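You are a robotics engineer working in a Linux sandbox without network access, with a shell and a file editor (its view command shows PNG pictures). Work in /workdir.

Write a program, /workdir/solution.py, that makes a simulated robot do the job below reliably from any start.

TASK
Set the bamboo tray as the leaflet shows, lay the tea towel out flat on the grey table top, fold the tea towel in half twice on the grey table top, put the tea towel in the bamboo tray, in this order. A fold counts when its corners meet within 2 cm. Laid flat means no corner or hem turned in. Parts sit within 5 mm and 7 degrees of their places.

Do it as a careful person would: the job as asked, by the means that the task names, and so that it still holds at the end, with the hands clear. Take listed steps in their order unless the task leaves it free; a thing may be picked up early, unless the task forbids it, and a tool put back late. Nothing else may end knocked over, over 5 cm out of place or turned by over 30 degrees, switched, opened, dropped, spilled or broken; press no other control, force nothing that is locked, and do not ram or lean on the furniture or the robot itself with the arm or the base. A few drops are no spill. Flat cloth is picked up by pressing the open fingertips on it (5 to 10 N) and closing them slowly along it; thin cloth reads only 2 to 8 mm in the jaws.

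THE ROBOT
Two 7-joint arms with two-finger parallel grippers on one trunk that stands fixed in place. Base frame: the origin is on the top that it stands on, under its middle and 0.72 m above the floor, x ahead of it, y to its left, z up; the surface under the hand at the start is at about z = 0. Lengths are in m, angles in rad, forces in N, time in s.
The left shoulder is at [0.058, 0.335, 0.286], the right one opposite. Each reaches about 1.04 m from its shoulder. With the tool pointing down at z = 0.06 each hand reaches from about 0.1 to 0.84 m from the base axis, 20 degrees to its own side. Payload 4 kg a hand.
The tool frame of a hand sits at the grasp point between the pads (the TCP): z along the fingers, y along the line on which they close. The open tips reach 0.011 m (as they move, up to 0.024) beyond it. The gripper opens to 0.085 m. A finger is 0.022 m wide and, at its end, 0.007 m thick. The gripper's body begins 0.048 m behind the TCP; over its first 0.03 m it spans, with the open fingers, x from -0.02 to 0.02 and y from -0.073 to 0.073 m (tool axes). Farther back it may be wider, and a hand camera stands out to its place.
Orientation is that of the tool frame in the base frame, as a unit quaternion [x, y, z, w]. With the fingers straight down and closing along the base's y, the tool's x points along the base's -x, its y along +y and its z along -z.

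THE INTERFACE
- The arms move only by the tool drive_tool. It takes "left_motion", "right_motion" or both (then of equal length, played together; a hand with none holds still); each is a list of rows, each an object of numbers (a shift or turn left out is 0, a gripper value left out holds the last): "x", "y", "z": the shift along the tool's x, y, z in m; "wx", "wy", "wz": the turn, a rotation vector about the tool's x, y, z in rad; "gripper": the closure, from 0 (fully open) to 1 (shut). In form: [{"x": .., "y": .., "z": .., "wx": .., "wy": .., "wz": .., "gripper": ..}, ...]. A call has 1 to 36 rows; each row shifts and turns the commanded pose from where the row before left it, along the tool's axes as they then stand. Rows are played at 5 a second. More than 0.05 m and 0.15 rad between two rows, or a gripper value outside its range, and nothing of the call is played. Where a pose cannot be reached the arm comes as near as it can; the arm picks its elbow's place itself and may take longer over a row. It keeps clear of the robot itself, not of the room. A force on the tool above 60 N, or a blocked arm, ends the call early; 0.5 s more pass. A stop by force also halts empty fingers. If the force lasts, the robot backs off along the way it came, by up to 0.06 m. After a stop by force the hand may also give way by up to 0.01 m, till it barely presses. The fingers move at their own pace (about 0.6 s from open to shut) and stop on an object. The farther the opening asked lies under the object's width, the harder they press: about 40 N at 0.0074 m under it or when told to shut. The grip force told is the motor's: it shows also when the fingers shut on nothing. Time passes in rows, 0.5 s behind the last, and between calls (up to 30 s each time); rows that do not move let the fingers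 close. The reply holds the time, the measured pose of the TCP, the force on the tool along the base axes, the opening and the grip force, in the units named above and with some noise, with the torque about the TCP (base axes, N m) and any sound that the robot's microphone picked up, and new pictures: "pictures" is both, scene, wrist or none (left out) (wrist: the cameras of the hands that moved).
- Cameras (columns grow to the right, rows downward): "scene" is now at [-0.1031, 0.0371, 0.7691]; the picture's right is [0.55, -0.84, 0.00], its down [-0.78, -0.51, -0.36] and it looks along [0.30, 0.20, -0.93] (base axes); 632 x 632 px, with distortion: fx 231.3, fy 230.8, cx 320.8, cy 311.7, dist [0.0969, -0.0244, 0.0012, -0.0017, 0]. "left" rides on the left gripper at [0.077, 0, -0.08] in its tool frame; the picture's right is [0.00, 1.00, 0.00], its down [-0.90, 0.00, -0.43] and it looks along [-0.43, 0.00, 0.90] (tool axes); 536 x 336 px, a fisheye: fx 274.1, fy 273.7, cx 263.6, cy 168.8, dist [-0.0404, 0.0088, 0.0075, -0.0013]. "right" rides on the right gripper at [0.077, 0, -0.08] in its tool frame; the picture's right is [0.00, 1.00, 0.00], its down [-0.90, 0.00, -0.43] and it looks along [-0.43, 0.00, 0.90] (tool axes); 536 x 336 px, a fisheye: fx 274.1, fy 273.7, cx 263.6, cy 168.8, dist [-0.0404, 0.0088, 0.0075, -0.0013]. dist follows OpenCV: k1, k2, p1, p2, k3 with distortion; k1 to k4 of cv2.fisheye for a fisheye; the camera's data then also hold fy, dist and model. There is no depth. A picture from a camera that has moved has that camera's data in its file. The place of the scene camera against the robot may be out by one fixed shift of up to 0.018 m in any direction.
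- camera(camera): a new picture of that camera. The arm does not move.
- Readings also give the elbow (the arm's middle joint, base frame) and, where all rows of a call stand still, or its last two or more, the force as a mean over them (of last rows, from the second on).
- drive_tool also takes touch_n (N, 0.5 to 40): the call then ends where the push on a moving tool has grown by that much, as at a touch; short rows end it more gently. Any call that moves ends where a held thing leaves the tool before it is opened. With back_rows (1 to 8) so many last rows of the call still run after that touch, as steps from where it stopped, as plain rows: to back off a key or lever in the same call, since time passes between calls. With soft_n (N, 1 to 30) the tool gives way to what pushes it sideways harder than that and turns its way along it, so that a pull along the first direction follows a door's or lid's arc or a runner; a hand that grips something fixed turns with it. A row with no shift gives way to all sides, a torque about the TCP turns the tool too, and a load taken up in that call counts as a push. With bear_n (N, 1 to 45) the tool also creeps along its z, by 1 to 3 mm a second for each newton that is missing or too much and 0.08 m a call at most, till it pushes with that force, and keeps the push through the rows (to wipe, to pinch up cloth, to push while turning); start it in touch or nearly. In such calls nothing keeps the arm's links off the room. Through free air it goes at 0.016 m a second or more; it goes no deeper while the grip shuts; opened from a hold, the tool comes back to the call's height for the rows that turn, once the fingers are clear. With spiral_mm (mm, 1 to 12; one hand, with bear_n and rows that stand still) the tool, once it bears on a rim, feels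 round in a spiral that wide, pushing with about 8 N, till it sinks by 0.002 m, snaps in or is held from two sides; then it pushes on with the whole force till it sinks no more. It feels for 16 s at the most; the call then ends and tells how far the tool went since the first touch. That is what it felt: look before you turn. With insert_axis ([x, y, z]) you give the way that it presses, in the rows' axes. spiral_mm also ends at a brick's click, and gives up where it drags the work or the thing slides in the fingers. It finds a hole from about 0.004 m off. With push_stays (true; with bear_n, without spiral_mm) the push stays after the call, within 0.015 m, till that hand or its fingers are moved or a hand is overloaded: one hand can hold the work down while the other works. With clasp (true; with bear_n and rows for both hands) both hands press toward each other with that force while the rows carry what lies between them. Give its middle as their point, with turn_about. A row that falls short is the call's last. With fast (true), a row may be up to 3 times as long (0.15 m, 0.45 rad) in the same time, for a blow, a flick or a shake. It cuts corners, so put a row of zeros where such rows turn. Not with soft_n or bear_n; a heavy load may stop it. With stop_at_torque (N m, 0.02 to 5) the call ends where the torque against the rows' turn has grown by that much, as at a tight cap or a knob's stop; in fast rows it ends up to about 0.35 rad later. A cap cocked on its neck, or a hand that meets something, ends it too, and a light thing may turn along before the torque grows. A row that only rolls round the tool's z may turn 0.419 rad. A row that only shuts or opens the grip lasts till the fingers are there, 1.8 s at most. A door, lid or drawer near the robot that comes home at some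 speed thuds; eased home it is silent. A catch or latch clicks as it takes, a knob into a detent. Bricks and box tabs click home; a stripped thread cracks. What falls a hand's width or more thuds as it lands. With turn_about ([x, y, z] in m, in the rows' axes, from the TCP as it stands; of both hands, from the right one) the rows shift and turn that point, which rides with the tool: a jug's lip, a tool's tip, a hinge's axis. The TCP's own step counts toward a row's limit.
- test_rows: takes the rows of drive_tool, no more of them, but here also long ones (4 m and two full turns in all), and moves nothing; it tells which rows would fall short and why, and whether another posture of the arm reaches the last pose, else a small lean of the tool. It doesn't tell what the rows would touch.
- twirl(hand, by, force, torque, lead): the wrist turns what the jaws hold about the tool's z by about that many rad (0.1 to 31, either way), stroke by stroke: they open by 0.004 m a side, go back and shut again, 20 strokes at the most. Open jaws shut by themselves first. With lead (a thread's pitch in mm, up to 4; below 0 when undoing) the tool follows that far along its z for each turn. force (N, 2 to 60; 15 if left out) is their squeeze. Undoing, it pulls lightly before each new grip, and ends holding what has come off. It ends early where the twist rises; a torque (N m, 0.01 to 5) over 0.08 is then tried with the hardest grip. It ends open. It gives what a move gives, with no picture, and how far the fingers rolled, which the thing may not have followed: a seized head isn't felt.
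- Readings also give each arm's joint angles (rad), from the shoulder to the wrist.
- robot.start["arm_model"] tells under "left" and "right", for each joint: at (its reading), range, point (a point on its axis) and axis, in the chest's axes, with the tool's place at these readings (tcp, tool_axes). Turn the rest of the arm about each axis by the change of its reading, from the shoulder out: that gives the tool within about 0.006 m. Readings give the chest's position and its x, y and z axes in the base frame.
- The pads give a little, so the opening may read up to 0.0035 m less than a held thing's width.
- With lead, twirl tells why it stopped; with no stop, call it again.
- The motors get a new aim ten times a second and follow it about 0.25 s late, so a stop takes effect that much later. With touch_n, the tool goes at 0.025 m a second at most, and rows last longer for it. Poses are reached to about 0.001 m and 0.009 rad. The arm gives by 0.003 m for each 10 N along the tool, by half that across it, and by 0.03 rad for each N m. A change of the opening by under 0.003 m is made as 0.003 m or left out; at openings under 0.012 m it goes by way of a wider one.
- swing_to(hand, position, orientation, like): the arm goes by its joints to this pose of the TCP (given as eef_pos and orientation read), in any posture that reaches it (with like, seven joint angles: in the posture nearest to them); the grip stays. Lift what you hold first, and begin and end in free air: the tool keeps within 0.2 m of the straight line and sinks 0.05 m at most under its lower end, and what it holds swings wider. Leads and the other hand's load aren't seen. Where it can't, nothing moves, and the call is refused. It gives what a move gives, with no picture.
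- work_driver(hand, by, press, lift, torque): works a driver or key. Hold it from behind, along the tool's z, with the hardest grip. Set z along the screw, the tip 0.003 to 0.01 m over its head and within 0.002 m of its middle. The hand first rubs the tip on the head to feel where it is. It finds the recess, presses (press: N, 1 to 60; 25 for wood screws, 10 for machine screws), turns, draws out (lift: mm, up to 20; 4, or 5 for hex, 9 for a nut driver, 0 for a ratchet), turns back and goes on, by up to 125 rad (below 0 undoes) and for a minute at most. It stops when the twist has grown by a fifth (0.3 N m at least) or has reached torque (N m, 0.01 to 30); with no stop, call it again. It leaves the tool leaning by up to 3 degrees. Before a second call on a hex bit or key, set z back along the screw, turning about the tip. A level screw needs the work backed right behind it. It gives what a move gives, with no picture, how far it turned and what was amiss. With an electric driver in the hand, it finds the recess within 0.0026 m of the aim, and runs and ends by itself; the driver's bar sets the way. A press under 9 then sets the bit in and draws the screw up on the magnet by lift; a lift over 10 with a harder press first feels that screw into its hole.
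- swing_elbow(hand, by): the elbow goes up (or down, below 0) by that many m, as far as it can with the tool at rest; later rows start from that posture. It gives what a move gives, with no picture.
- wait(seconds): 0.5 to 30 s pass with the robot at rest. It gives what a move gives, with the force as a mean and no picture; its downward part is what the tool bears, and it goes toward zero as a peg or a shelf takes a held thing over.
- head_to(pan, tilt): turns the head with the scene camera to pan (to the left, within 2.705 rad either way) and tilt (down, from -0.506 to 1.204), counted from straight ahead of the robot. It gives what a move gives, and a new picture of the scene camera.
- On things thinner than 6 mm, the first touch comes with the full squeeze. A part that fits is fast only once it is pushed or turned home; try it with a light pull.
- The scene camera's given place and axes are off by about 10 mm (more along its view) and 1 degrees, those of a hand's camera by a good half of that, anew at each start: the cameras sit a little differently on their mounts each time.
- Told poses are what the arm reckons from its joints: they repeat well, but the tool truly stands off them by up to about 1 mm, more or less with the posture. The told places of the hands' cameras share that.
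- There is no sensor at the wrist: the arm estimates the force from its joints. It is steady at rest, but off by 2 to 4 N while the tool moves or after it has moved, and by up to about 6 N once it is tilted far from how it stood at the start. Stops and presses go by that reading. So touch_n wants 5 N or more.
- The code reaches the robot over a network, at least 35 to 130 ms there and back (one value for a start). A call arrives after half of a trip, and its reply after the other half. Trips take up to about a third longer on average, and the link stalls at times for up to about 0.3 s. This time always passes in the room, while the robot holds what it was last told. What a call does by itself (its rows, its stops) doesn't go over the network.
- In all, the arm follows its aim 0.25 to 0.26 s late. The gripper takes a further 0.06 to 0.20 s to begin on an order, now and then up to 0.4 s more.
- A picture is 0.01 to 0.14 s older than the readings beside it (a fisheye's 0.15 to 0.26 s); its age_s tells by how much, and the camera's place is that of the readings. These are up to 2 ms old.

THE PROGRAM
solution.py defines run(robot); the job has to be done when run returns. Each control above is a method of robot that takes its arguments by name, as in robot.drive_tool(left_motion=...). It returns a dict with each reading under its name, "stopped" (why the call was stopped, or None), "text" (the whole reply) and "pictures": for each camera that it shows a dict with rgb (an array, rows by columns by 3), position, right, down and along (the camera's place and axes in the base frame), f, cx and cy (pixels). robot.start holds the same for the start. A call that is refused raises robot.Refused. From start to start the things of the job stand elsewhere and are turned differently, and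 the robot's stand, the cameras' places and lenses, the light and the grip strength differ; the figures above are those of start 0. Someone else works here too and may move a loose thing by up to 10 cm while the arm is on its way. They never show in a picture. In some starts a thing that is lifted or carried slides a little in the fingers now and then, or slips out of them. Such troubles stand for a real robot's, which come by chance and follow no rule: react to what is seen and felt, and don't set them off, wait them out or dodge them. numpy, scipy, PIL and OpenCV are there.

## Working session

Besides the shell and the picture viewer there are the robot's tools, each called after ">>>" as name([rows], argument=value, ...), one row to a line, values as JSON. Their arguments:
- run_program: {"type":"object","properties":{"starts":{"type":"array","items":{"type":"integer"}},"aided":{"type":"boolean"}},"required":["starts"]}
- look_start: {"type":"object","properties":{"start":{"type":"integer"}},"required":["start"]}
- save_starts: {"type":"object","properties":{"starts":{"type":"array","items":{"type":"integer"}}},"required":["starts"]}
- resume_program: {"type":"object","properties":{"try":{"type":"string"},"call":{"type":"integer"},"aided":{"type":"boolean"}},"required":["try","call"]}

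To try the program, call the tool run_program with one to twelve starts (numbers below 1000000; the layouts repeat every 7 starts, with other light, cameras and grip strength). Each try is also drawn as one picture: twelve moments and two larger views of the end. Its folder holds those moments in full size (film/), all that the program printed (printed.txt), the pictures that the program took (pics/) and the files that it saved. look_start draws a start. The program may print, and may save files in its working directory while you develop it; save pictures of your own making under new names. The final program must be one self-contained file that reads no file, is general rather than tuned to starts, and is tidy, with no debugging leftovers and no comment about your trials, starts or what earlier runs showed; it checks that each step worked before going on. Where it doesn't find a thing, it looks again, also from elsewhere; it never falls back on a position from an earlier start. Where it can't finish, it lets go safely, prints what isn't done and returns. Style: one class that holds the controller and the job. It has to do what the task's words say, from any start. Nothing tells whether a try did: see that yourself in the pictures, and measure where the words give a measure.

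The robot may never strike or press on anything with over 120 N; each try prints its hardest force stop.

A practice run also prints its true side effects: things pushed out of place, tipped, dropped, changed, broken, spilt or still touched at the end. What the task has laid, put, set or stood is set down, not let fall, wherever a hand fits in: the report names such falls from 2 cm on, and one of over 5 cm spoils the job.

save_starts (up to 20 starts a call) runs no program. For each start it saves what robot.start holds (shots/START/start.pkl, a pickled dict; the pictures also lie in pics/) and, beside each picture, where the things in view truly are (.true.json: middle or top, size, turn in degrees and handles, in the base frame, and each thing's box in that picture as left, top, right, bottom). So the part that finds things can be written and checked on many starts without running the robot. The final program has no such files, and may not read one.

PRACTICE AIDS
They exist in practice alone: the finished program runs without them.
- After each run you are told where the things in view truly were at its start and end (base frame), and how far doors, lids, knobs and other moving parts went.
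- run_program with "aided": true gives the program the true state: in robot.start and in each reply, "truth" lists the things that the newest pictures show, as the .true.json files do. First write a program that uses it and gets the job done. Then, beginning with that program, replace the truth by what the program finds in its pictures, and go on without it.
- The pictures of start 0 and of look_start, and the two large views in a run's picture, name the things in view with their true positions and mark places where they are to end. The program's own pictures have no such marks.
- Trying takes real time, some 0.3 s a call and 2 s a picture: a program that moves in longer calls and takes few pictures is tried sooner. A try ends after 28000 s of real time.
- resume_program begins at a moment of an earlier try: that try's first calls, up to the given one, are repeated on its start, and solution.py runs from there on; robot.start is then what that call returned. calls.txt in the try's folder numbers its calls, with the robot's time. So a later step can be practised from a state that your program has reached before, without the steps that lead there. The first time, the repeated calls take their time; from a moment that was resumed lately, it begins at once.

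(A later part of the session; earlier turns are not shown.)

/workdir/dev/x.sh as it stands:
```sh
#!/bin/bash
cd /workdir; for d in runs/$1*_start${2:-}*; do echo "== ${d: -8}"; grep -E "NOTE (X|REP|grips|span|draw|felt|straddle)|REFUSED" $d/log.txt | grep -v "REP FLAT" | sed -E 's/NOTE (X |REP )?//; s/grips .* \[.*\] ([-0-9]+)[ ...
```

>>> run_program(starts=[170,171,172,173,174,175,176,177,178,179,180,181], aided=false)

```text
start 170: the program ran to its end; ended at 682 s after 368 calls; force stops 0; side effects: none; picture: runs/082_start170/film.png
truly, at the start (base frame, m): brewing cup middle [0.408, 0.128, 0.037], turned 36.0 degrees; steel infuser middle [0.279, 0.033, 0.032], turned 36.0 degrees; china lid middle [0.4, 0.02, 0.021], turned 36.0 degrees; tasting bowl middle [0.328, -0.033, 0.027], turned 36.0 degrees; sample jar middle [0.467, 0.065, 0.032], turned 36.0 degrees; sand timer middle [0.341, 0.084, 0.042], turned 36.0 degrees; tea towel middle [0.589, 0.655, 0.017], its own corners [[0.648, 0.542, 0.001], [0.747, 0.611, 0.001], [0.558, 0.821, 0.001], [0.446, 0.727, 0.001]], 43% lying open; grey table top top [0.235, 0.288, 0.0], turned -135.0 degrees; bamboo tray top [0.589, 0.309, 0.006], turned 45.0 degrees; short parts board middle [0.367, 0.048, 0.003], turned 36.0 degrees; tasting leaflet middle [0.219, 0.565, 0.133], turned 40.0 degrees; bamboo tray middle [0.56, 0.338, 0.012], turned 45.0 degrees
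truly, at the end (base frame, m): brewing cup middle [0.413, 0.352, 0.037], turned 65.0 degrees; steel infuser middle [0.414, 0.351, 0.052], turned 85.0 degrees; china lid middle [0.414, 0.35, 0.086], turned 65.0 degrees; tasting bowl middle [0.469, 0.408, 0.027], turned 65.0 degrees; sample jar middle [0.517, 0.456, 0.032], turned 65.0 degrees; sand timer middle [0.554, 0.494, 0.042], turned 65.0 degrees; tea towel middle [0.584, 0.309, 0.013], its own corners [[0.564, 0.204, 0.013], [0.564, 0.204, 0.011], [0.561, 0.199, 0.009], [0.557, 0.209, 0.007]], 27% lying open; grey table top top [0.235, 0.288, 0.0], turned -135.0 degrees; bamboo tray top [0.589, 0.309, 0.006], turned 45.0 degrees; bamboo tray middle [0.56, 0.338, 0.012], turned 45.0 degrees; tasting leaflet middle [0.219, 0.565, 0.133], turned 40.0 degrees

start 171: the program ran to its end; ended at 1206 s after 585 calls; force stops 0; side effects: none; picture: runs/082_start171/film.png
truly, at the start (base frame, m): brewing cup middle [0.368, 0.116, 0.037], turned 48.0 degrees; steel infuser middle [0.261, -0.003, 0.032], turned 48.0 degrees; china lid middle [0.382, 0.009, 0.021], turned 48.0 degrees; tasting bowl middle [0.322, -0.058, 0.027], turned 48.0 degrees; sample jar middle [0.438, 0.066, 0.032], turned 48.0 degrees; sand timer middle [0.311, 0.06, 0.042], turned 48.0 degrees; tea towel middle [0.589, 0.655, 0.017], its own corners [[0.648, 0.542, 0.001], [0.747, 0.611, 0.001], [0.558, 0.821, 0.001], [0.446, 0.727, 0.001]], 43% lying open; grey table top top [0.235, 0.288, 0.0], turned -135.0 degrees; bamboo tray top [0.589, 0.309, 0.006], turned 45.0 degrees; short parts board middle [0.344, 0.03, 0.003], turned 48.0 degrees; tasting leaflet middle [0.204, 0.595, 0.133], turned 58.0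 degrees; bamboo tray middle [0.56, 0.338, 0.012], turned 45.0 degrees
truly, at the end (base frame, m): brewing cup middle [0.414, 0.354, 0.037], turned 76.0 degrees; steel infuser middle [0.414, 0.353, 0.052], turned 87.0 degrees; china lid middle [0.415, 0.354, 0.086], turned 76.0 degrees; tasting bowl middle [0.47, 0.409, 0.027], turned 76.0 degrees; sample jar middle [0.518, 0.457, 0.032], turned 105.0 degrees; sand timer middle [0.554, 0.495, 0.042], turned 77.0 degrees; tea towel middle [0.582, 0.31, 0.014], its own corners [[0.57, 0.217, 0.007], [0.561, 0.198, 0.007], [0.564, 0.195, 0.014], [0.53, 0.225, 0.014]], 28% lying open; grey table top top [0.235, 0.288, 0.0], turned -135.0 degrees; bamboo tray top [0.589, 0.309, 0.006], turned 45.0 degrees; bamboo tray middle [0.56, 0.338, 0.012], turned 45.0 degrees; tasting leaflet middle [0.204, 0.595, 0.133], turned 58.0 degrees

start 172: the program ran to its end; ended at 691 s after 367 calls; force stops 0; side effects: none; picture: runs/082_start172/film.png
truly, at the start (base frame, m): brewing cup middle [0.408, 0.124, 0.037], turned 40.0 degrees; steel infuser middle [0.286, 0.02, 0.032], turned 40.0 degrees; china lid middle [0.408, 0.016, 0.021], turned 40.0 degrees; tasting bowl middle [0.339, -0.042, 0.027], turned 40.0 degrees; sample jar middle [0.471, 0.065, 0.032], turned 40.0 degrees; sand timer middle [0.344, 0.076, 0.042], turned 40.0 degrees; tea towel middle [0.588, 0.655, 0.017], its own corners [[0.648, 0.542, 0.001], [0.746, 0.611, 0.001], [0.558, 0.821, 0.001], [0.446, 0.727, 0.001]], 43% lying open; grey table top top [0.235, 0.289, 0.0], turned -135.0 degrees; bamboo tray top [0.589, 0.309, 0.006], turned 45.0 degrees; short parts board middle [0.373, 0.041, 0.003], turned 40.0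 degrees; tasting leaflet middle [0.189, 0.62, 0.133], turned 41.0 degrees; bamboo tray middle [0.56, 0.338, 0.012], turned 45.0 degrees
truly, at the end (base frame, m): brewing cup middle [0.413, 0.354, 0.037], turned 69.0 degrees; steel infuser middle [0.412, 0.353, 0.052], turned 94.0 degrees; china lid middle [0.413, 0.353, 0.086], turned 69.0 degrees; tasting bowl middle [0.469, 0.41, 0.027], turned 69.0 degrees; sample jar middle [0.517, 0.458, 0.032], turned 69.0 degrees; sand timer middle [0.555, 0.495, 0.042], turned 69.0 degrees; tea towel middle [0.58, 0.312, 0.011], its own corners [[0.562, 0.209, 0.015], [0.557, 0.208, 0.01], [0.55, 0.203, 0.009], [0.545, 0.209, 0.007]], 28% lying open; grey table top top [0.235, 0.289, 0.0], turned -135.0 degrees; bamboo tray top [0.589, 0.309, 0.006], turned 45.0 degrees; bamboo tray middle [0.56, 0.338, 0.012], turned 45.0 degrees; tasting leaflet middle [0.189, 0.62, 0.133], turned 41.0 degrees

start 173: the program ran to its end; ended at 690 s after 367 calls; force stops 0; side effects: none; picture: runs/082_start173/film.png
truly, at the start (base frame, m): brewing cup middle [0.388, 0.118, 0.037], turned 35.0 degrees; steel infuser middle [0.258, 0.025, 0.032], turned 35.0 degrees; china lid middle [0.379, 0.01, 0.021], turned 35.0 degrees; tasting bowl middle [0.306, -0.042, 0.027], turned 35.0 degrees; sample jar middle [0.446, 0.054, 0.032], turned 35.0 degrees; sand timer middle [0.32, 0.075, 0.042], turned 35.0 degrees; tea towel middle [0.588, 0.655, 0.017], its own corners [[0.648, 0.542, 0.001], [0.746, 0.611, 0.001], [0.558, 0.821, 0.001], [0.446, 0.727, 0.001]], 43% lying open; grey table top top [0.235, 0.289, 0.0], turned -135.0 degrees; bamboo tray top [0.589, 0.309, 0.006], turned 45.0 degrees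; tasting leaflet middle [0.223, 0.575, 0.133], turned 53.0 degrees; short parts board middle [0.346, 0.039, 0.003], turned 35.0 degrees; bamboo tray middle [0.56, 0.338, 0.012], turned 45.0 degrees
truly, at the end (base frame, m): brewing cup middle [0.413, 0.354, 0.037], turned 64.0 degrees; steel infuser middle [0.413, 0.354, 0.052], turned 84.0 degrees; china lid middle [0.413, 0.354, 0.086], turned 64.0 degrees; tasting bowl middle [0.47, 0.41, 0.027], turned 64.0 degrees; sample jar middle [0.517, 0.459, 0.032], turned 59.0 degrees; sand timer middle [0.554, 0.495, 0.042], turned 64.0 degrees; tea towel middle [0.578, 0.311, 0.012], its own corners [[0.561, 0.207, 0.012], [0.553, 0.207, 0.013], [0.552, 0.206, 0.011], [0.544, 0.21, 0.007]], 27% lying open; grey table top top [0.235, 0.289, 0.0], turned -135.0 degrees; bamboo tray top [0.589, 0.309, 0.006], turned 45.0 degrees; bamboo tray middle [0.56, 0.338, 0.012], turned 45.0 degrees; tasting leaflet middle [0.223, 0.575, 0.133], turned 53.0 degrees

start 174: the program ran to its end; ended at 1254 s after 588 calls; force stops 0; side effects: none; picture: runs/082_start174/film.png
truly, at the start (base frame, m): brewing cup middle [0.402, 0.113, 0.037], turned 34.0 degrees; steel infuser middle [0.27, 0.023, 0.032], turned 34.0 degrees; china lid middle [0.391, 0.006, 0.021], turned 34.0 degrees; tasting bowl middle [0.316, -0.045, 0.027], turned 34.0 degrees; sample jar middle [0.458, 0.048, 0.032], turned 34.0 degrees; sand timer middle [0.333, 0.072, 0.042], turned 34.0 degrees; tea towel middle [0.589, 0.655, 0.017], its own corners [[0.648, 0.542, 0.001], [0.747, 0.611, 0.001], [0.558, 0.821, 0.001], [0.446, 0.727, 0.001]], 43% lying open; grey table top top [0.235, 0.288, 0.0], turned -135.0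 degrees; bamboo tray top [0.589, 0.309, 0.006], turned 45.0 degrees; short parts board middle [0.359, 0.035, 0.003], turned 34.0 degrees; tasting leaflet middle [0.207, 0.612, 0.133], turned 45.0 degrees; bamboo tray middle [0.56, 0.338, 0.012], turned 45.0 degrees
truly, at the end (base frame, m): brewing cup middle [0.414, 0.353, 0.037], turned 63.0 degrees; steel infuser middle [0.414, 0.352, 0.052], turned 83.0 degrees; china lid middle [0.415, 0.351, 0.086], turned 62.0 degrees; tasting bowl middle [0.469, 0.408, 0.027], turned 63.0 degrees; sample jar middle [0.518, 0.457, 0.032], turned 63.0 degrees; sand timer middle [0.555, 0.494, 0.042], turned 63.0 degrees; tea towel middle [0.582, 0.309, 0.013], its own corners [[0.566, 0.21, 0.02], [0.554, 0.205, 0.012], [0.558, 0.202, 0.012], [0.548, 0.207, 0.007]], 27% lying open; grey table top top [0.235, 0.288, 0.0], turned -135.0 degrees; bamboo tray top [0.589, 0.309, 0.006], turned 45.0 degrees; bamboo tray middle [0.56, 0.338, 0.012], turned 45.0 degrees; tasting leaflet middle [0.207, 0.612, 0.133], turned 45.0 degrees

start 175: the program ran to its end; ended at 694 s after 372 calls; force stops 0; side effects: none; picture: runs/082_start175/film.png
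truly, at the start (base frame, m): brewing cup middle [0.418, 0.117, 0.037], turned 32.0 degrees; steel infuser middle [0.283, 0.031, 0.032], turned 32.0 degrees; china lid middle [0.403, 0.01, 0.021], turned 32.0 degrees; tasting bowl middle [0.327, -0.038, 0.027], turned 32.0 degrees; sample jar middle [0.472, 0.051, 0.032], turned 32.0 degrees; sand timer middle [0.348, 0.079, 0.042], turned 32.0 degrees; tea towel middle [0.588, 0.655, 0.017], its own corners [[0.648, 0.542, 0.001], [0.746, 0.611, 0.001], [0.558, 0.821, 0.001], [0.446, 0.727, 0.001]], 43% lying open; grey table top top [0.235, 0.289, 0.0], turned -135.0 degrees; bamboo tray top [0.589, 0.309, 0.006], turned 45.0 degrees; bamboo tray middle [0.56, 0.338, 0.012], turned 45.0 degrees; short parts board middle [0.372, 0.041, 0.003], turned 32.0 degrees; tasting leaflet middle [0.189, 0.602, 0.133], turned 45.0 degrees
truly, at the end (base frame, m): brewing cup middle [0.415, 0.358, 0.037], turned 61.0 degrees; steel infuser middle [0.415, 0.358, 0.052], turned 81.0 degrees; china lid middle [0.415, 0.359, 0.086], turned 61.0 degrees; tasting bowl middle [0.469, 0.414, 0.027], turned 61.0 degrees; sample jar middle [0.517, 0.463, 0.032], turned 60.0 degrees; sand timer middle [0.555, 0.5, 0.042], turned 61.0 degrees; tea towel middle [0.584, 0.316, 0.011], its own corners [[0.563, 0.213, 0.011], [0.554, 0.214, 0.012], [0.556, 0.209, 0.01], [0.552, 0.213, 0.007]], 28% lying open; grey table top top [0.235, 0.289, 0.0], turned -135.0 degrees; bamboo tray top [0.59, 0.313, 0.006], turned 45.0 degrees; bamboo tray middle [0.561, 0.342, 0.012], turned 45.0 degrees; tasting leaflet middle [0.189, 0.602, 0.133], turned 45.0 degrees

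start 176: the program ran to its end; ended at 694 s after 367 calls; force stops 0; side effects: none; picture: runs/082_start176/film.png
truly, at the start (base frame, m): brewing cup middle [0.396, 0.122, 0.037], turned 40.0 degrees; steel infuser middle [0.274, 0.019, 0.032], turned 40.0 degrees; china lid middle [0.396, 0.014, 0.021], turned 40.0 degrees; tasting bowl middle [0.327, -0.044, 0.027], turned 40.0 degrees; sample jar middle [0.459, 0.064, 0.032], turned 40.0 degrees; sand timer middle [0.332, 0.074, 0.042], turned 40.0 degrees; tea towel middle [0.588, 0.655, 0.017], its own corners [[0.648, 0.542, 0.001], [0.746, 0.611, 0.001], [0.558, 0.821, 0.001], [0.446, 0.727, 0.001]], 43% lying open; grey table top top [0.235, 0.289, 0.0], turned -135.0 degrees; bamboo tray top [0.589, 0.309, 0.006], turned 45.0 degrees; short parts board middle [0.361, 0.04, 0.003], turned 40.0 degrees; tasting leaflet middle [0.227, 0.585, 0.133], turned 46.0 degrees; bamboo tray middle [0.56, 0.338, 0.012], turned 45.0 degrees
truly, at the end (base frame, m): brewing cup middle [0.413, 0.353, 0.037], turned 69.0 degrees; steel infuser middle [0.412, 0.352, 0.052], turned 89.0 degrees; china lid middle [0.413, 0.352, 0.086], turned 69.0 degrees; tasting bowl middle [0.469, 0.409, 0.027], turned 69.0 degrees; sample jar middle [0.517, 0.458, 0.032], turned 69.0 degrees; sand timer middle [0.554, 0.494, 0.042], turned 69.0 degrees; tea towel middle [0.58, 0.314, 0.011], its own corners [[0.561, 0.217, 0.019], [0.565, 0.206, 0.013], [0.567, 0.201, 0.013], [0.566, 0.21, 0.007]], 29% lying open; grey table top top [0.235, 0.289, 0.0], turned -135.0 degrees; bamboo tray top [0.589, 0.309, 0.006], turned 45.0 degrees; bamboo tray middle [0.56, 0.338, 0.012], turned 45.0 degrees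; tasting leaflet middle [0.227, 0.585, 0.133], turned 46.0 degrees

start 177: the program ran to its end; ended at 1417 s after 687 calls; force stops 0; side effects: none; picture: runs/082_start177/film.png
truly, at the start (base frame, m): brewing cup middle [0.408, 0.128, 0.037], turned 36.0 degrees; steel infuser middle [0.279, 0.033, 0.032], turned 36.0 degrees; china lid middle [0.4, 0.02, 0.021], turned 36.0 degrees; tasting bowl middle [0.328, -0.033, 0.027], turned 36.0 degrees; sample jar middle [0.467, 0.065, 0.032], turned 36.0 degrees; sand timer middle [0.341, 0.084, 0.042], turned 36.0 degrees; tea towel middle [0.589, 0.655, 0.017], its own corners [[0.648, 0.542, 0.001], [0.747, 0.611, 0.001], [0.558, 0.821, 0.001], [0.446, 0.727, 0.001]], 43% lying open; grey table top top [0.235, 0.288, 0.0], turned -135.0 degrees; bamboo tray top [0.589, 0.309, 0.006], turned 45.0 degrees; short parts board middle [0.367, 0.048, 0.003], turned 36.0 degrees; tasting leaflet middle [0.219, 0.565, 0.133], turned 40.0 degrees; bamboo tray middle [0.56, 0.338, 0.012], turned 45.0 degrees
truly, at the end (base frame, m): brewing cup middle [0.413, 0.352, 0.037], turned 77.0 degrees; steel infuser middle [0.412, 0.351, 0.052], turned 85.0 degrees; china lid middle [0.412, 0.351, 0.086], turned 65.0 degrees; tasting bowl middle [0.469, 0.408, 0.027], turned 65.0 degrees; sample jar middle [0.517, 0.457, 0.032], turned 65.0 degrees; sand timer middle [0.554, 0.494, 0.042], turned 65.0 degrees; tea towel middle [0.585, 0.308, 0.011], its own corners [[0.569, 0.198, 0.015], [0.576, 0.208, 0.021], [0.57, 0.202, 0.008], [0.568, 0.198, 0.013]], 27% lying open; grey table top top [0.235, 0.288, 0.0], turned -135.0 degrees; bamboo tray top [0.589, 0.309, 0.006], turned 45.0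 degrees; bamboo tray middle [0.56, 0.338, 0.012], turned 45.0 degrees; tasting leaflet middle [0.219, 0.565, 0.133], turned 40.0 degrees

start 178: the program ran to its end; ended at 730 s after 384 calls; force stops 0; side effects: none; picture: runs/082_start178/film.png
truly, at the start (base frame, m): brewing cup middle [0.368, 0.116, 0.037], turned 48.0 degrees; steel infuser middle [0.261, -0.003, 0.032], turned 48.0 degrees; china lid middle [0.382, 0.009, 0.021], turned 48.0 degrees; tasting bowl middle [0.322, -0.058, 0.027], turned 48.0 degrees; sample jar middle [0.438, 0.066, 0.032], turned 48.0 degrees; sand timer middle [0.311, 0.06, 0.042], turned 48.0 degrees; tea towel middle [0.589, 0.655, 0.017], its own corners [[0.648, 0.542, 0.001], [0.747, 0.611, 0.001], [0.558, 0.821, 0.001], [0.446, 0.727, 0.001]], 43% lying open; grey table top top [0.235, 0.288, 0.0], turned -135.0 degrees; bamboo tray top [0.589, 0.309, 0.006], turned 45.0 degrees; tasting leaflet middle [0.204, 0.595, 0.133], turned 58.0 degrees; short parts board middle [0.344, 0.03, 0.003], turned 48.0 degrees; bamboo tray middle [0.56, 0.338, 0.012], turned 45.0 degrees
truly, at the end (base frame, m): brewing cup middle [0.414, 0.354, 0.037], turned 77.0 degrees; steel infuser middle [0.413, 0.353, 0.052], turned 86.0 degrees; china lid middle [0.414, 0.353, 0.086], turned 76.0 degrees; tasting bowl middle [0.47, 0.41, 0.027], turned 76.0 degrees; sample jar middle [0.518, 0.458, 0.032], turned 77.0 degrees; sand timer middle [0.555, 0.495, 0.042], turned 77.0 degrees; tea towel middle [0.579, 0.312, 0.011], its own corners [[0.563, 0.21, 0.017], [0.551, 0.207, 0.009], [0.551, 0.206, 0.007], [0.544, 0.211, 0.007]], 28% lying open; grey table top top [0.235, 0.288, 0.0], turned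 -135.0 degrees; bamboo tray top [0.589, 0.309, 0.006], turned 45.0 degrees; bamboo tray middle [0.56, 0.338, 0.012], turned 45.0 degrees; tasting leaflet middle [0.204, 0.595, 0.133], turned 58.0 degrees

start 179: the program ran to its end; ended at 763 s after 398 calls; force stops 0; side effects: none; picture: runs/082_start179/film.png
truly, at the start (base frame, m): brewing cup middle [0.408, 0.124, 0.037], turned 40.0 degrees; steel infuser middle [0.286, 0.02, 0.032], turned 40.0 degrees; china lid middle [0.408, 0.016, 0.021], turned 40.0 degrees; tasting bowl middle [0.339, -0.042, 0.027], turned 40.0 degrees; sample jar middle [0.471, 0.065, 0.032], turned 40.0 degrees; sand timer middle [0.344, 0.076, 0.042], turned 40.0 degrees; tea towel middle [0.588, 0.655, 0.017], its own corners [[0.648, 0.542, 0.001], [0.746, 0.611, 0.001], [0.558, 0.821, 0.001], [0.446, 0.727, 0.001]], 43% lying open; grey table top top [0.235, 0.289, 0.0], turned -135.0 degrees; bamboo tray top [0.589, 0.309, 0.006], turned 45.0 degrees; tasting leaflet middle [0.189, 0.62, 0.133], turned 41.0 degrees; short parts board middle [0.373, 0.041, 0.003], turned 40.0 degrees; bamboo tray middle [0.56, 0.338, 0.012], turned 45.0 degrees
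truly, at the end (base frame, m): brewing cup middle [0.413, 0.353, 0.037], turned 69.0 degrees; steel infuser middle [0.412, 0.353, 0.052], turned 89.0 degrees; china lid middle [0.413, 0.354, 0.086], turned 69.0 degrees; tasting bowl middle [0.47, 0.409, 0.027], turned 69.0 degrees; sample jar middle [0.517, 0.459, 0.032], turned 77.0 degrees; sand timer middle [0.554, 0.496, 0.042], turned 69.0 degrees; tea towel middle [0.581, 0.307, 0.012], its own corners [[0.569, 0.202, 0.009], [0.557, 0.204, 0.011], [0.552, 0.201, 0.01], [0.55, 0.204, 0.007]], 28% lying open; grey table top top [0.235, 0.289, 0.0], turned -135.0 degrees; bamboo tray top [0.589, 0.309, 0.006], turned 45.0 degrees; bamboo tray middle [0.56, 0.338, 0.012], turned 45.0 degrees; tasting leaflet middle [0.189, 0.62, 0.133], turned 41.0 degrees

start 180: the program ran to its end; ended at 947 s after 470 calls; force stops 0; side effects: none; picture: runs/082_start180/film.png
truly, at the start (base frame, m): brewing cup middle [0.388, 0.118, 0.037], turned 35.0 degrees; steel infuser middle [0.258, 0.025, 0.032], turned 35.0 degrees; china lid middle [0.379, 0.01, 0.021], turned 35.0 degrees; tasting bowl middle [0.306, -0.042, 0.027], turned 35.0 degrees; sample jar middle [0.446, 0.054, 0.032], turned 35.0 degrees; sand timer middle [0.32, 0.075, 0.042], turned 35.0 degrees; tea towel middle [0.588, 0.655, 0.017], its own corners [[0.648, 0.542, 0.001], [0.746, 0.611, 0.001], [0.558, 0.821, 0.001], [0.446, 0.727, 0.001]], 43% lying open; grey table top top [0.235, 0.289, 0.0], turned -135.0 degrees; bamboo tray top [0.589, 0.309, 0.006], turned 45.0 degrees; tasting leaflet middle [0.223, 0.575, 0.133], turned 53.0 degrees; short parts board middle [0.346, 0.039, 0.003], turned 35.0 degrees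; bamboo tray middle [0.56, 0.338, 0.012], turned 45.0 degrees
truly, at the end (base frame, m): brewing cup middle [0.414, 0.354, 0.037], turned 64.0 degrees; steel infuser middle [0.414, 0.354, 0.052], turned 26.0 degrees; china lid middle [0.414, 0.354, 0.086], turned 64.0 degrees; tasting bowl middle [0.469, 0.409, 0.027], turned 64.0 degrees; sample jar middle [0.518, 0.458, 0.032], turned 64.0 degrees; sand timer middle [0.555, 0.495, 0.042], turned 51.0 degrees; tea towel middle [0.577, 0.302, 0.01], its own corners [[0.558, 0.188, 0.009], [0.565, 0.203, 0.015], [0.564, 0.201, 0.007], [0.562, 0.192, 0.009]], 27% lying open; grey table top top [0.235, 0.289, 0.0], turned -135.0 degrees; bamboo tray top [0.589, 0.309, 0.006], turned 45.0 degrees; bamboo tray middle [0.56, 0.338, 0.012], turned 45.0 degrees; tasting leaflet middle [0.223, 0.575, 0.133], turned 53.0 degrees

start 181: the program ran to its end; ended at 689 s after 368 calls; force stops 0; side effects: none; picture: runs/082_start181/film.png
truly, at the start (base frame, m): brewing cup middle [0.402, 0.113, 0.037], turned 34.0 degrees; steel infuser middle [0.27, 0.023, 0.032], turned 34.0 degrees; china lid middle [0.391, 0.006, 0.021], turned 34.0 degrees; tasting bowl middle [0.316, -0.045, 0.027], turned 34.0 degrees; sample jar middle [0.458, 0.048, 0.032], turned 34.0 degrees; sand timer middle [0.333, 0.072, 0.042], turned 34.0 degrees; tea towel middle [0.588, 0.655, 0.017], its own corners [[0.648, 0.542, 0.001], [0.746, 0.611, 0.001], [0.558, 0.821, 0.001], [0.446, 0.727, 0.001]], 43% lying open; grey table top top [0.235, 0.289, 0.0], turned -135.0 degrees; bamboo tray top [0.589, 0.309, 0.006], turned 45.0 degrees; tasting leaflet middle [0.206, 0.612, 0.133], turned 45.0 degrees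; short parts board middle [0.359, 0.035, 0.003], turned 34.0 degrees; bamboo tray middle [0.56, 0.338, 0.012], turned 45.0 degrees
truly, at the end (base frame, m): brewing cup middle [0.413, 0.353, 0.037], turned 63.0 degrees; steel infuser middle [0.413, 0.352, 0.052], turned 78.0 degrees; china lid middle [0.413, 0.352, 0.086], turned 68.0 degrees; tasting bowl middle [0.469, 0.409, 0.027], turned 63.0 degrees; sample jar middle [0.518, 0.458, 0.032], turned 62.0 degrees; sand timer middle [0.555, 0.495, 0.042], turned 62.0 degrees; tea towel middle [0.58, 0.309, 0.011], its own corners [[0.565, 0.205, 0.012], [0.556, 0.205, 0.01], [0.553, 0.201, 0.009], [0.549, 0.209, 0.007]], 28% lying open; grey table top top [0.235, 0.289, 0.0], turned -135.0 degrees; bamboo tray top [0.589, 0.309, 0.006], turned 45.0 degrees; bamboo tray middle [0.56, 0.338, 0.012], turned 45.0 degrees; tasting leaflet middle [0.206, 0.612, 0.133], turned 45.0 degrees
```

```bash
cd /workdir; ls; ls runs | tail -30; cat src/60_fold*; cat src/80_job*
```

```text
__pycache__
dev
mk.sh
mkr.sh
pics
runs
shots
solution.py
src
start0
v
077_start155
077_start156
077_start157
078_start158
078_start159
078_start160
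078_start161
078_start162
078_start163
078_start164
078_start165
078_start166
078_start167
078_start168
078_start169
079_start166
080_start155
081_start166
082_start170
082_start171
082_start172
082_start173
082_start174
082_start175
082_start176
082_start177
082_start178
082_start179
082_start180
082_start181

    # ------------------------------------------------------------------ folding the towel

    def fold_lengthwise(self, towel, margins):
        """Lifts the towel's long middle line with both hands till the halves hang together, and lays them down turned.

        Hanging skews the weave toward the corners with equal margins; the pinch is set askew to make up for that.
        The hems flare apart as they hang, so they are first brushed backward along the table.
        """
        first = self.PITCH / 2 - 0.006 * np.sign(np.diff(margins).ravel())
        right, left = (self.lattice_point(towel["lattice"], (place - first) / self.PITCH) for place in self.CREASE)
        middle, direction = (left + right) / 2, self.bearing(left - right)
        span, across = np.linalg.norm(left - right), self.edge[0] + np.pi / 2
        if not self.pinch(self.pair(middle, 0.024, direction, span, -0.38 * self.face_up(margins)), [self.WIDE] * 2):
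            return False

        def at(*way):
            return (self.pair(self.spot(0.398 - back, 0.19), z, across, span, 0) for back, z in way)

        self.follow_pairs(self.pair(middle, 0.19, direction, span, 0), step=0.02)
        self.follow_pairs(self.pair(self.spot(0.26, 0.18), 0.19, across - np.pi / 4, span, 0),
                          *at((0.23, 0.19), (0.23, 0.157)), step=0.025)
        self.state = self.robot.wait(seconds=1.0)
        self.follow_pairs(*at((0.19, 0.134), (0.11, 0.11), (0.07, 0.095)), step=0.047)
        self.mark('SUB brush1')
        self.follow_pairs(*at((0.11, 0.19), (0.23, 0.19), (0.23, 0.157)), step=0.025)
        self.state = self.robot.wait(seconds=1.0)
        way = [(0.17, 0.135), (0.11, 0.11), (0.04, 0.065), (0, 0.034)]
        return self.sweep(self.spot(0.398, 0.19), across, span, 0, -1, way, ahead=0.014, higher=0.018)

    def unfold(self, strip, margins):
        """Lifts the top layer of the once folded towel by its corners, and lays the towel out again."""
        near, far = self.strip_corners(strip, margins)
        direction, span = self.bearing(far - near), np.linalg.norm(far - near) - 0.05
        middle = (near + far) / 2 - 0.037 * self.heading(direction + np.pi / 2)
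        poses = self.pair(middle, 0.024, direction, span, 0)
        if all(self.can_pinch(hand, pose[:2], pose[3], self.WIDE) for hand, pose in poses.items()) \
                and self.pinch(poses, [self.WIDE] * 2):
            self.backward = False
            self.lay_out(middle, direction, span, 0, long_hem=True)

    def tipped(self, point, z, way, lean):
        """A pose for the right hand, tipped by lean degrees along the way, with the fingers closing along it."""
        return self.pose(point, z, self.bearing(way) - np.pi / 2, np.radians(lean) * way)

    def grip_overhang(self, point, way, opening):
        """Grips all layers where the towel stands out over the table's edge, on the line through this point.

        The lower fingertip feels for the edge and stays close to it while the fingers shut, to scoop up what droops.
        """
        def at(tips, z, lean, width):
            reach = self.tip_reach(width) * np.sin(np.radians(lean)) - width / 2 * np.cos(np.radians(lean))
            return self.tipped(self.at_edge(point, way, tips - reach), z, way, lean)

        self.rise("right", 0.12)
        self.move("right", at(-0.09, 0.12, 45, opening), at(-0.05, 0.015, 78, opening), opening=opening)
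        z = max(0.0065, opening / 2 - 0.0195)
        self.move("right", at(-0.003, z, 78, opening), step=0.012)
        self.move("right", at(0.007, z, 78, opening), step=0.002, touch_n=7)
        felt = self.on_table(self.here("right"))[1] - self.on_table(at(0, z, 78, opening))[1]
        self.note('felt',felt)
        tips = min(felt, 0.0015) - 0.002
        self.move("right", at(tips, z, 78, opening))
        self.move("right", at(tips, 0.0065, 78, 0), step=0.0015, opening=0, gradually=True)
        self.set_opening(["right"], 0)
        if self.has_cloth("right"):
            self.move("right", self.raised(self.here("right"), 0.012))
            return True
        self.set_opening(["right"], opening)
        self.move("right", at(-0.05, 0.012, 78, opening), at(-0.09, 0.12, 45, opening))
        return False

    def at_edge(self, point, way, inward):
        """The point, moved along the way till it is so far in from the table's edge."""
        return point + way * (inward - self.on_table(point)[1]) / (way @ self.heading(self.edge[0] + np.pi / 2))

    def fold_crosswise(self, strip, margins):
        """Draws the strip's end a little over the table's edge, grips it there and takes it to the other end."""
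        overhang, inset = 0.02, 0.058
        for _ in range(3):
            across, lengthwise = self.towel_axes(strip)
            near, far = self.strip_corners(strip, margins)
            end, yaw = near + inset * across, self.bearing(-lengthwise)
            start, goal = (self.pose(place + 0.012 * across + 0.06 * lengthwise, 0, yaw)
                           for place in (end, self.at_edge(end, lengthwise, -overhang)))
            self.slide(start, [goal], 4)
            strip = self.see_towel()
            if not self.shows_lattice(strip):
                return
            near, far = self.strip_corners(strip, margins)
            lengthwise = self.heading(self.bearing(far - near))
            across = self.turned(lengthwise, -np.pi / 2)
            end = near + inset * across
            self.note('cross',self.on_table(near),self.on_table(far),self.on_table(end))
            if abs(self.on_table(end)[1] + overhang) < 0.006 and self.grip_overhang(end, lengthwise, 0.05):
                break
        else:
            return
        start = self.here("right")[:2]
        goal = far + (inset - 0.0015) * across - (0.035 + (start - near) @ lengthwise) * lengthwise
        way = [(0.05, 0.04, 55), (0.22, 0.08, 15), (0.42, 0.125, -10), (0.64, 0.165, -15), (0.87, 0.125, -15),
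               (0.96, 0.07, -10), (1, 0.037, 0)]
        poses = (self.tipped(start + part * (goal - start), z, lengthwise, lean) for part, z, lean in way)
        self.move("right", *poses, step=0.02)
        self.comb_out(["right"], lengthwise)

    def strip_corners(self, strip, margins):
        """The open corners of the once folded towel, as if its near end didn't droop over the table's edge."""
        unseen = (max(self.LATTICE) - strip["lattice"].shape[1]) * self.PITCH
        return self.towel_corners(strip, margins + [[0, 0], [unseen, 0]])[0]

    def stow(self, packet):
        """Turns the packet's open end over the table's edge, grips it there and draws it into the tray's recess."""
        self.find_tray()
        self.park("left")
        inward = self.heading(self.edge[0] + np.pi / 2)
        axes, low, high = self.towel_bounds(packet)
        half, middle = (high - low)[1] / 2, (low + high) / 2 @ axes
        goal = self.spot(0.27, half - 0.028)
        way = [self.pose(middle, 0, self.bearing(-axes[1])), self.pose((middle + goal) / 2, 0, self.edge[0])]
        for _ in range(3):
            way += [self.pose(goal + back * inward, 0, self.bearing(inward)) for back in (0.035, 0)]
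            self.slide(way[0], way[1:], 4)
            packet = self.see_towel()
            if packet is None:
                return
            (across, lengthwise), low, high = self.towel_bounds(packet)
            self.note('stow',self.on_table(low[1]*lengthwise+high[0]*across),high-low)
            self.mark('TURNED')
            if self.grip_overhang((high[0] - 0.048) * across + low[1] * lengthwise, lengthwise, 0.06):
                break
            way = [self.pose((low + high)[0] / 2 * across + (high[1] - half) * lengthwise, 0, self.bearing(lengthwise))]
        else:
            return
        start = self.here("right")[:2]
        way = self.heading(self.tray[2])
        line = [(0.115, 0.23, 65), (0.105, 0.175, 65), (0.045, 0.16, 65), (-0.035, 0.105, 62), (-0.063, 0.07, 55),
                (-0.086, 0.04, 45)]
        line = [self.tipped(self.on_tray(self.RECESS + [x, -0.015]), z, way, lean) for x, z, lean in line]
        halfway = self.heading(self.bearing(way + lengthwise))
        if self.move("right", self.tipped(start + 0.015 * lengthwise, 0.08, lengthwise, 70),
                     self.tipped(start + 0.085 * lengthwise, 0.19, lengthwise, 65),
                     self.tipped(self.on_tray(self.RECESS - [0.185, 0.03]), 0.23, halfway, 65), line[0]):
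            self.move("right", *line[1:], step=0.02)
        self.let_go(["right"], 0.025)

    def see_recess(self):
        """The map of the tray's recess, or None unless the towel lies all inside the tray."""
        middle = self.on_tray(self.RECESS)
        self.rise("right", 0.2)
        self.move("right", self.viewpoint("right", self.lifted(middle, 0), 0.28, self.tray[2]), opening=0.085)
        towel = self.towel_map(self.look("right"), middle, 0.24, 0.012)
        if towel is None or not towel["stripes"].any():
            return None
        places = np.abs(self.turned(towel["points"][towel["stripes"]] - self.tray[:2], -self.tray[2]))
        self.note('recess',self.TRAY-np.percentile(places, 99.8, axis=0))
        return towel if np.all(np.percentile(places, 99.8, axis=0) < self.TRAY) else None

    def make_strip(self):
        """Spreads the towel and folds it once, till that is neat; gives its map and its top layer's margins."""
        size = self.PITCH * np.sort(self.LATTICE) / [2, 1]
        for _ in range(6):
            towel = self.spread_towel()
            (near, far), (back, front) = margins = self.margins(towel)
            self.mark('FLAT')
            if not self.fold_lengthwise(towel, margins):
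                continue
            strip, margins = self.see_towel(), np.array([[front, back], [near, far]])
            self.mark('FOLD1')
            if not self.shows_lattice(strip):
                continue
            puckered = np.isnan(strip["lattice"][:2]).any()
            if self.is_folded(strip, size, margins, [(0, 0), (0, 1)], 0.011) and not puckered:
                return strip, margins
            self.slack += 0.001
            self.unfold(strip, margins)
        raise RuntimeError("the tea towel could not be folded neatly")

    def fold_and_stow(self):
        """Takes the towel through all its steps; False as soon as its layers miss each other."""
        strip, margins = self.make_strip()
        size, (back, near) = self.PITCH * np.sort(self.LATTICE) / 2, (margins[0, 1], margins[1, 0])
        self.fold_crosswise(strip, margins)
        packet = self.see_towel()
        self.mark('FOLD2')
        if not self.is_folded(packet, size, [[back], [near]], [(0, 1)], 0.0165):
            return False
        self.stow(packet)
        packet = self.see_recess()
        self.mark('STOWED')
        return self.is_folded(packet, size[::-1], [[near], [back]], [(0, 0)], 0.0155)

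    # ------------------------------------------------------------------ the job

    def survey(self):
        """Finds the table's edge and the tray, and calibrates both hand cameras on the tray."""
        view = self.look("scene")
        if not (self.spot_tray(view) and self.spot_edge(view)):
            raise RuntimeError("the tray or the table's edge was not found")
        self.move("left", self.raised(self.here("left"), 0.05), self.reachable("left", self.over(0.82, 0.36, 0.34)))
        self.calibrate("right", [(-0.1, 0.02, 0.18, -1.6), (0.04, 0.12, 0.13, -0.8), (-0.09, 0.12, 0.13, 0),
                                 (0.02, 0.1, 0.13, 0.9), (-0.14, 0.18, 0.2, 1.7)])
        self.move("right", self.over(0.02, -0.08, 0.3, -45))
        self.calibrate("left", [(0.0, 0.0, 0.18, 1.7), (0.08, 0.11, 0.11, 1.0), (-0.02, 0.11, 0.11, 0),
                                (0.12, 0.04, 0.16, -1.2), (-0.06, 0.11, 0.11, -2.2), (-0.14, 0.08, 0.18, -3.0)])
        self.note('CAL',self.tray,self.mounts['left'],self.mounts['right'])

    def set_tray(self):
        self.search_parts("cup", self.spot(0.3, 0.14))
        for name in self.PARTS:
            self.set_part(name)

    def clear_table(self):
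        """Measures the table's edge and slides the empty board out of the way."""
        self.move("left", self.raised(self.here("left"), 0.05), self.reachable("left", self.over(0.75, 0.33, 0.3)))
        views = [self.look_at("right", self.lifted(self.spot(along, 0.08), 0), 0.22, self.edge[0] + 1.5)
                 for along in (0.2, 0.4)]
        if not self.fit_edge(views):
            raise RuntimeError("the table's edge could not be measured")
        self.board_home = self.board = self.find_board(self.spot(0.28, 0.14))
        self.move_board(np.r_[self.spot(-0.01, 0.125), self.edge[0]])

    def put_board_back(self):
        if self.board_home is not None:
            self.rise("right", 0.2)
            self.board = self.find_board(self.board)
            self.move_board(self.board_home)

    def put_away_towel(self):
        """Spreads, folds and stows the towel; where a step has gone wrong, it begins anew by the top layer."""
        for _ in range(4):
            self.draw_out(self.search_towel())
            if self.fold_and_stow():
                return
            self.slack += 0.001
            self.deeper = self.WIDE - self.PINCH
        raise RuntimeError("the tea towel could not be folded neatly and stowed")

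    def check_tray(self):
        """Makes sure that the parts still stand in their places."""
        self.park("right")
        self.rise("left", 0.2)
        self.find_tray()
        middle = self.lifted(self.on_tray(self.WELLS.mean(0)), 0.05)
        views = [self.look_at("left", middle, 0.2, self.tray[2] + turn) for turn in (-1.2, 0.3)]
        for name in ("lid", "bowl", "jar", "timer"):
            if self.part_near(views, name, self.seat_of(name), 0.012) is None:
                raise RuntimeError(f"the {name} no longer stands in its place")

    def stand_down(self):
        """Sets down whatever the hands still hold, and takes them out of the way."""
        for hand in HANDS:
            if self.state[hand + "_grip_force"] > 10 and self.width(hand) > 0.0012:
                pose = self.here(hand)
                self.move(hand, self.pose(pose, 0.02, pose[3], pose[4:]), step=0.005, touch_n=6)
                self.let_go([hand], min(self.width(hand) + 0.03, 0.085))
        if self.edge is not None:
            self.park(*HANDS)

    def attempt(self, undone, *steps):
        """Takes these steps in turn; where one fails, it says what is left undone, and lets go."""
        try:
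            for step in steps:
                step()
        except (RuntimeError, self.robot.Refused) as trouble:
            print(f"Not done: {undone} ({trouble}).")
            self.stand_down()
            return False
        return True

    def do_job(self):
        if self.attempt("the tray is not set, nor the tea towel folded and put in it", self.survey, self.set_tray):
            self.robot.towel = True
            self.attempt("the tea towel is not folded and in the tray", self.clear_table, self.put_away_towel)
            self.attempt("the parts board is not back in its place", self.put_board_back)
            self.attempt("the tray is no longer set", self.check_tray, self.stand_down)
```

```bash
cd /workdir; dev/x.sh 078 | grep -E "^(runs|078|  (FOLD1|FOLD2|STOWED))" | head -80; ls runs/082_start170
```

```text
  FOLD1 286 01:-9/2|14 23:1/-3|13 z [1 11 14 1] 0.52 0.019 folded [5.0 -7.0] 3.0 [4.0 9.0] felt -0.0002
  FOLD2 316 01:-10/-1|12 02:-8/1|11 03:-1/-4|12 12:2/2|3 13:8/-3|10 23:6/-5|9 z [12 5 4 1] 0.27 0.031 folded [-4.0 3.0] 6.0 [3.0 4.0]
  STOWED 346 01:-2/-5|7 02:-6/-4|9 03:-1/2|8 12:-4/1|5 13:1/7|8 23:6/6|8 z [15 10 9 7] 0.28 0.036 folded [-4.0 -5.0] 1.0 [4.0 3.0] done 676.4 
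  FOLD1 286 01:-4/2|11 23:1/-4|8 z [1 11 8 1] 0.51 0.019 folded [6.0 -7.0] 3.0 [4.0 9.0] felt 0.0004
  FOLD2 316 01:-6/-1|7 02:-2/2|5 03:-1/-4|7 12:4/4|5 13:5/-2|6 23:1/-6|6 z [7 4 3 1] 0.27 0.026 folded [-4.0 0.0] 0.0 [3.0 4.0]
  STOWED 346 01:-2/1|6 02:-8/4|11 03:-2/5|10 12:-6/3|6 13:0/4|5 23:6/1|6 z [16 10 9 7] 0.28 0.033 folded [-6.0 -2.0] 0.0 [4.0 3.0] done 705.8 
  FOLD1 326 01:-1/0|8 23:7/-0|9 z [4 12 6 1] 0.52 0.019 folded [6.0 -7.0] 2.0 [4.0 9.0] felt 0.0002
  FOLD2 356 01:-2/1|4 02:-5/-1|6 03:3/-3|7 12:-3/-1|3 13:5/-4|7 23:8/-2|8 z [7 4 3 1] 0.27 0.024 folded [-5.0 1.0] 0.0 [3.0 4.0]
  STOWED 386 01:-2/-1|3 02:-6/-2|8 03:-3/7|10 12:-4/-1|5 13:-1/8|9 23:4/9|10 z [13 11 9 7] 0.27 0.028 folded [-6.0 -8.0] 5.0 [4.0 3.0] done 782.0 
  FOLD1 286 01:-1/1|7 23:4/-3|9 z [3 10 8 1] 0.52 0.019 folded [5.0 -5.0] 3.0 [4.0 9.0] felt -0.0003
  FOLD2 316 01:-2/1|4 02:-4/-1|6 03:3/-6|9 12:-2/-2|3 13:5/-6|9 23:7/-4|8 z [7 4 3 1] 0.26 0.041 folded [-2.0 -0.0] 0.0 [3.0 4.0]
  STOWED 346 01:-1/3|3 02:-3/1|4 03:1/8|10 12:-1/-1|3 13:3/6|7 23:4/7|8 z [12 11 9 7] 0.27 0.049 folded [-8.0 -1.0] 0.0 [4.0 3.0] done 673.8 
  FOLD1 286 01:-2/-1|6 23:4/1|9 z [1 7 9 1] 0.52 0.019 folded [5.0 -6.0] 3.0 [4.0 9.0] felt -0.0001
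  FOLD2 316 01:-1/2|5 02:-1/1|11 03:4/-0|13 12:-1/-1|6 13:5/-2|9 23:6/-1|6 z [13 8 2 1] 0.27 0.025 folded [-4.0 3.0] 0.0 [3.0 4.0]
  STOWED 346 01:-3/1|4 02:-4/1|8 03:-4/8|12 12:-1/0|4 13:-1/6|8 23:1/6|6 z [15 12 8 7] 0.27 0.027 folded [-4.0 -3.0] 2.0 [4.0 3.0] done 710.5 
  FOLD1 317 01:-1/-1|9 23:8/-1|9 z [1 10 6 1] 0.52 0.019 folded [4.0 -8.0] 4.0 [4.0 9.0] felt 0.0003
  FOLD2 347 01:-2/2|6 02:-1/6|9 03:7/3|11 12:1/4|5 13:9/1|10 23:8/-4|9 z [9 4 2 1] 0.27 0.023 folded [0.0 -3.0] 0.0 [3.0 4.0]
  STOWED 377 01:-4/4|6 02:-12/8|15 03:-8/15|17 12:-8/4|9 13:-4/11|12 23:4/7|8 z [12 10 8 7] 0.28 0.026 folded [-5.0 1.0] 7.0 [4.0 3.0] done 770.9 
  FOLD1 286 01:3/-1|11 23:2/1|14 z [1 12 15 1] 0.52 0.018 folded [5.0 -6.0] 5.0 [4.0 9.0] felt -0.0009
  FOLD2 316 01:2/4|8 02:-1/1|8 03:6/-1|12 12:-4/-2|4 13:4/-5|7 23:7/-3|8 z [11 4 3 1] 0.28 0.027 folded [-5.0 1.0] 0.0 [3.0 4.0]
  STOWED 346 01:-6/6|11 02:-7/3|11 03:-4/10|15 12:-1/-3|3 13:1/4|6 23:3/7|8 z [18 11 10 7] 0.28 0.029 folded [-5.0 -2.0] 3.0 [4.0 3.0] done 711.6 
  FOLD1 303 01:4/-1|5 23:-4/-2|6 z [5 3 1 5] 0.52 0.014 folded [1.0 -9.0] 0.0 [3.0 9.0] felt 0.0001
  FOLD2 342 01:4/-5|6 02:-1/-5|12 03:-2/1|4 12:-4/-0|13 13:-6/6|9 23:-1/6|10 z [2 1 13 5] 0.27 0.023 folded [5.0 0.0] 3.0 [4.0 5.0]
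  STOWED 372 01:6/4|7 02:9/-2|14 03:4/-4|5 12:4/-6|13 13:-2/-8|9 23:-6/-1|10 z [8 7 18 10] 0.27 0.028 folded [-6.0 -2.0] 4.0 [5.0 4.0] done 761.3 
  FOLD1 307 01:-4/13|16 23:1/-4|5 z [1 9 4 1] 0.48 0.029 folded [-3.0 -18.0] 0.0 [4.0 9.0] s31 .38 g10:31 s32 .33 draw .46 g47:21 s20 .65 g-5:24 s30 .75 g13:21 s21 .79 g-0:20 s21 .72 draw .52 g66:38 s42 .55 g73:30 l63 s31 .82 g12:27 s28
  FOLD1 307 01:2/-4|11 23:2/-2|4 z [6 16 9 7] 0.52 0.018 folded [6.0 -7.0] 4.0 [4.0 9.0] felt 0.0001
  FOLD2 337 01:1/5|6 02:-1/4|6 03:3/1|8 12:-1/-1|2 13:2/-4|5 23:4/-2|5 z [11 7 6 4] 0.27 0.03 folded [0.0 1.0] 7.0 [3.0 4.0]
  STOWED 367 01:-7/7|10 02:-8/6|11 03:-5/11|13 12:-1/-1|2 13:2/4|5 23:3/4|5 z [14 11 9 8] 0.27 0.038 folded [-8.0 -4.0] 5.0 [4.0 3.0] done 741.4 
  FOLD1 286 01:2/-4|11 23:6/1|12 z [1 11 11 1] 0.52 0.018 folded [6.0 -6.0] 4.0 [4.0 9.0] felt -0.001
  FOLD2 316 01:0/7|9 02:-1/7|10 03:8/6|15 12:-1/0|2 13:8/-1|9 23:9/-1|10 z [12 6 5 1] 0.26 0.025 folded [-2.0 -0.0] 0.0 [3.0 4.0]
  STOWED 346 01:-8/7|12 02:-11/6|14 03:-10/14|19 12:-3/-1|3 13:-1/7|8 23:1/8|9 z [15 11 10 7] 0.28 0.027 folded [-6.0 1.0] 7.0 [4.0 3.0] done 679.5 
  FOLD1 286 01:1/-1|9 23:-3/-1|14 z [1 10 15 1] 0.52 0.018 folded [6.0 -5.0] 3.0 [4.0 9.0] felt 0.0003
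  FOLD2 316 01:-1/1|1 02:-1/4|5 03:2/1|5 12:-1/4|4 13:3/-0|5 23:4/-4|5 z [6 5 3 1] 0.27 0.021 folded [-2.0 1.0] 0.0 [3.0 4.0]
  STOWED 346 01:-2/4|5 02:-8/1|9 03:-4/6|9 12:-6/-2|7 13:-1/3|5 23:5/5|7 z [13 11 9 7] 0.27 0.028 folded [-4.0 -3.0] 4.0 [4.0 3.0] done 710.6 
calls.txt
film
film.png
pics
printed.txt
solution.py
```

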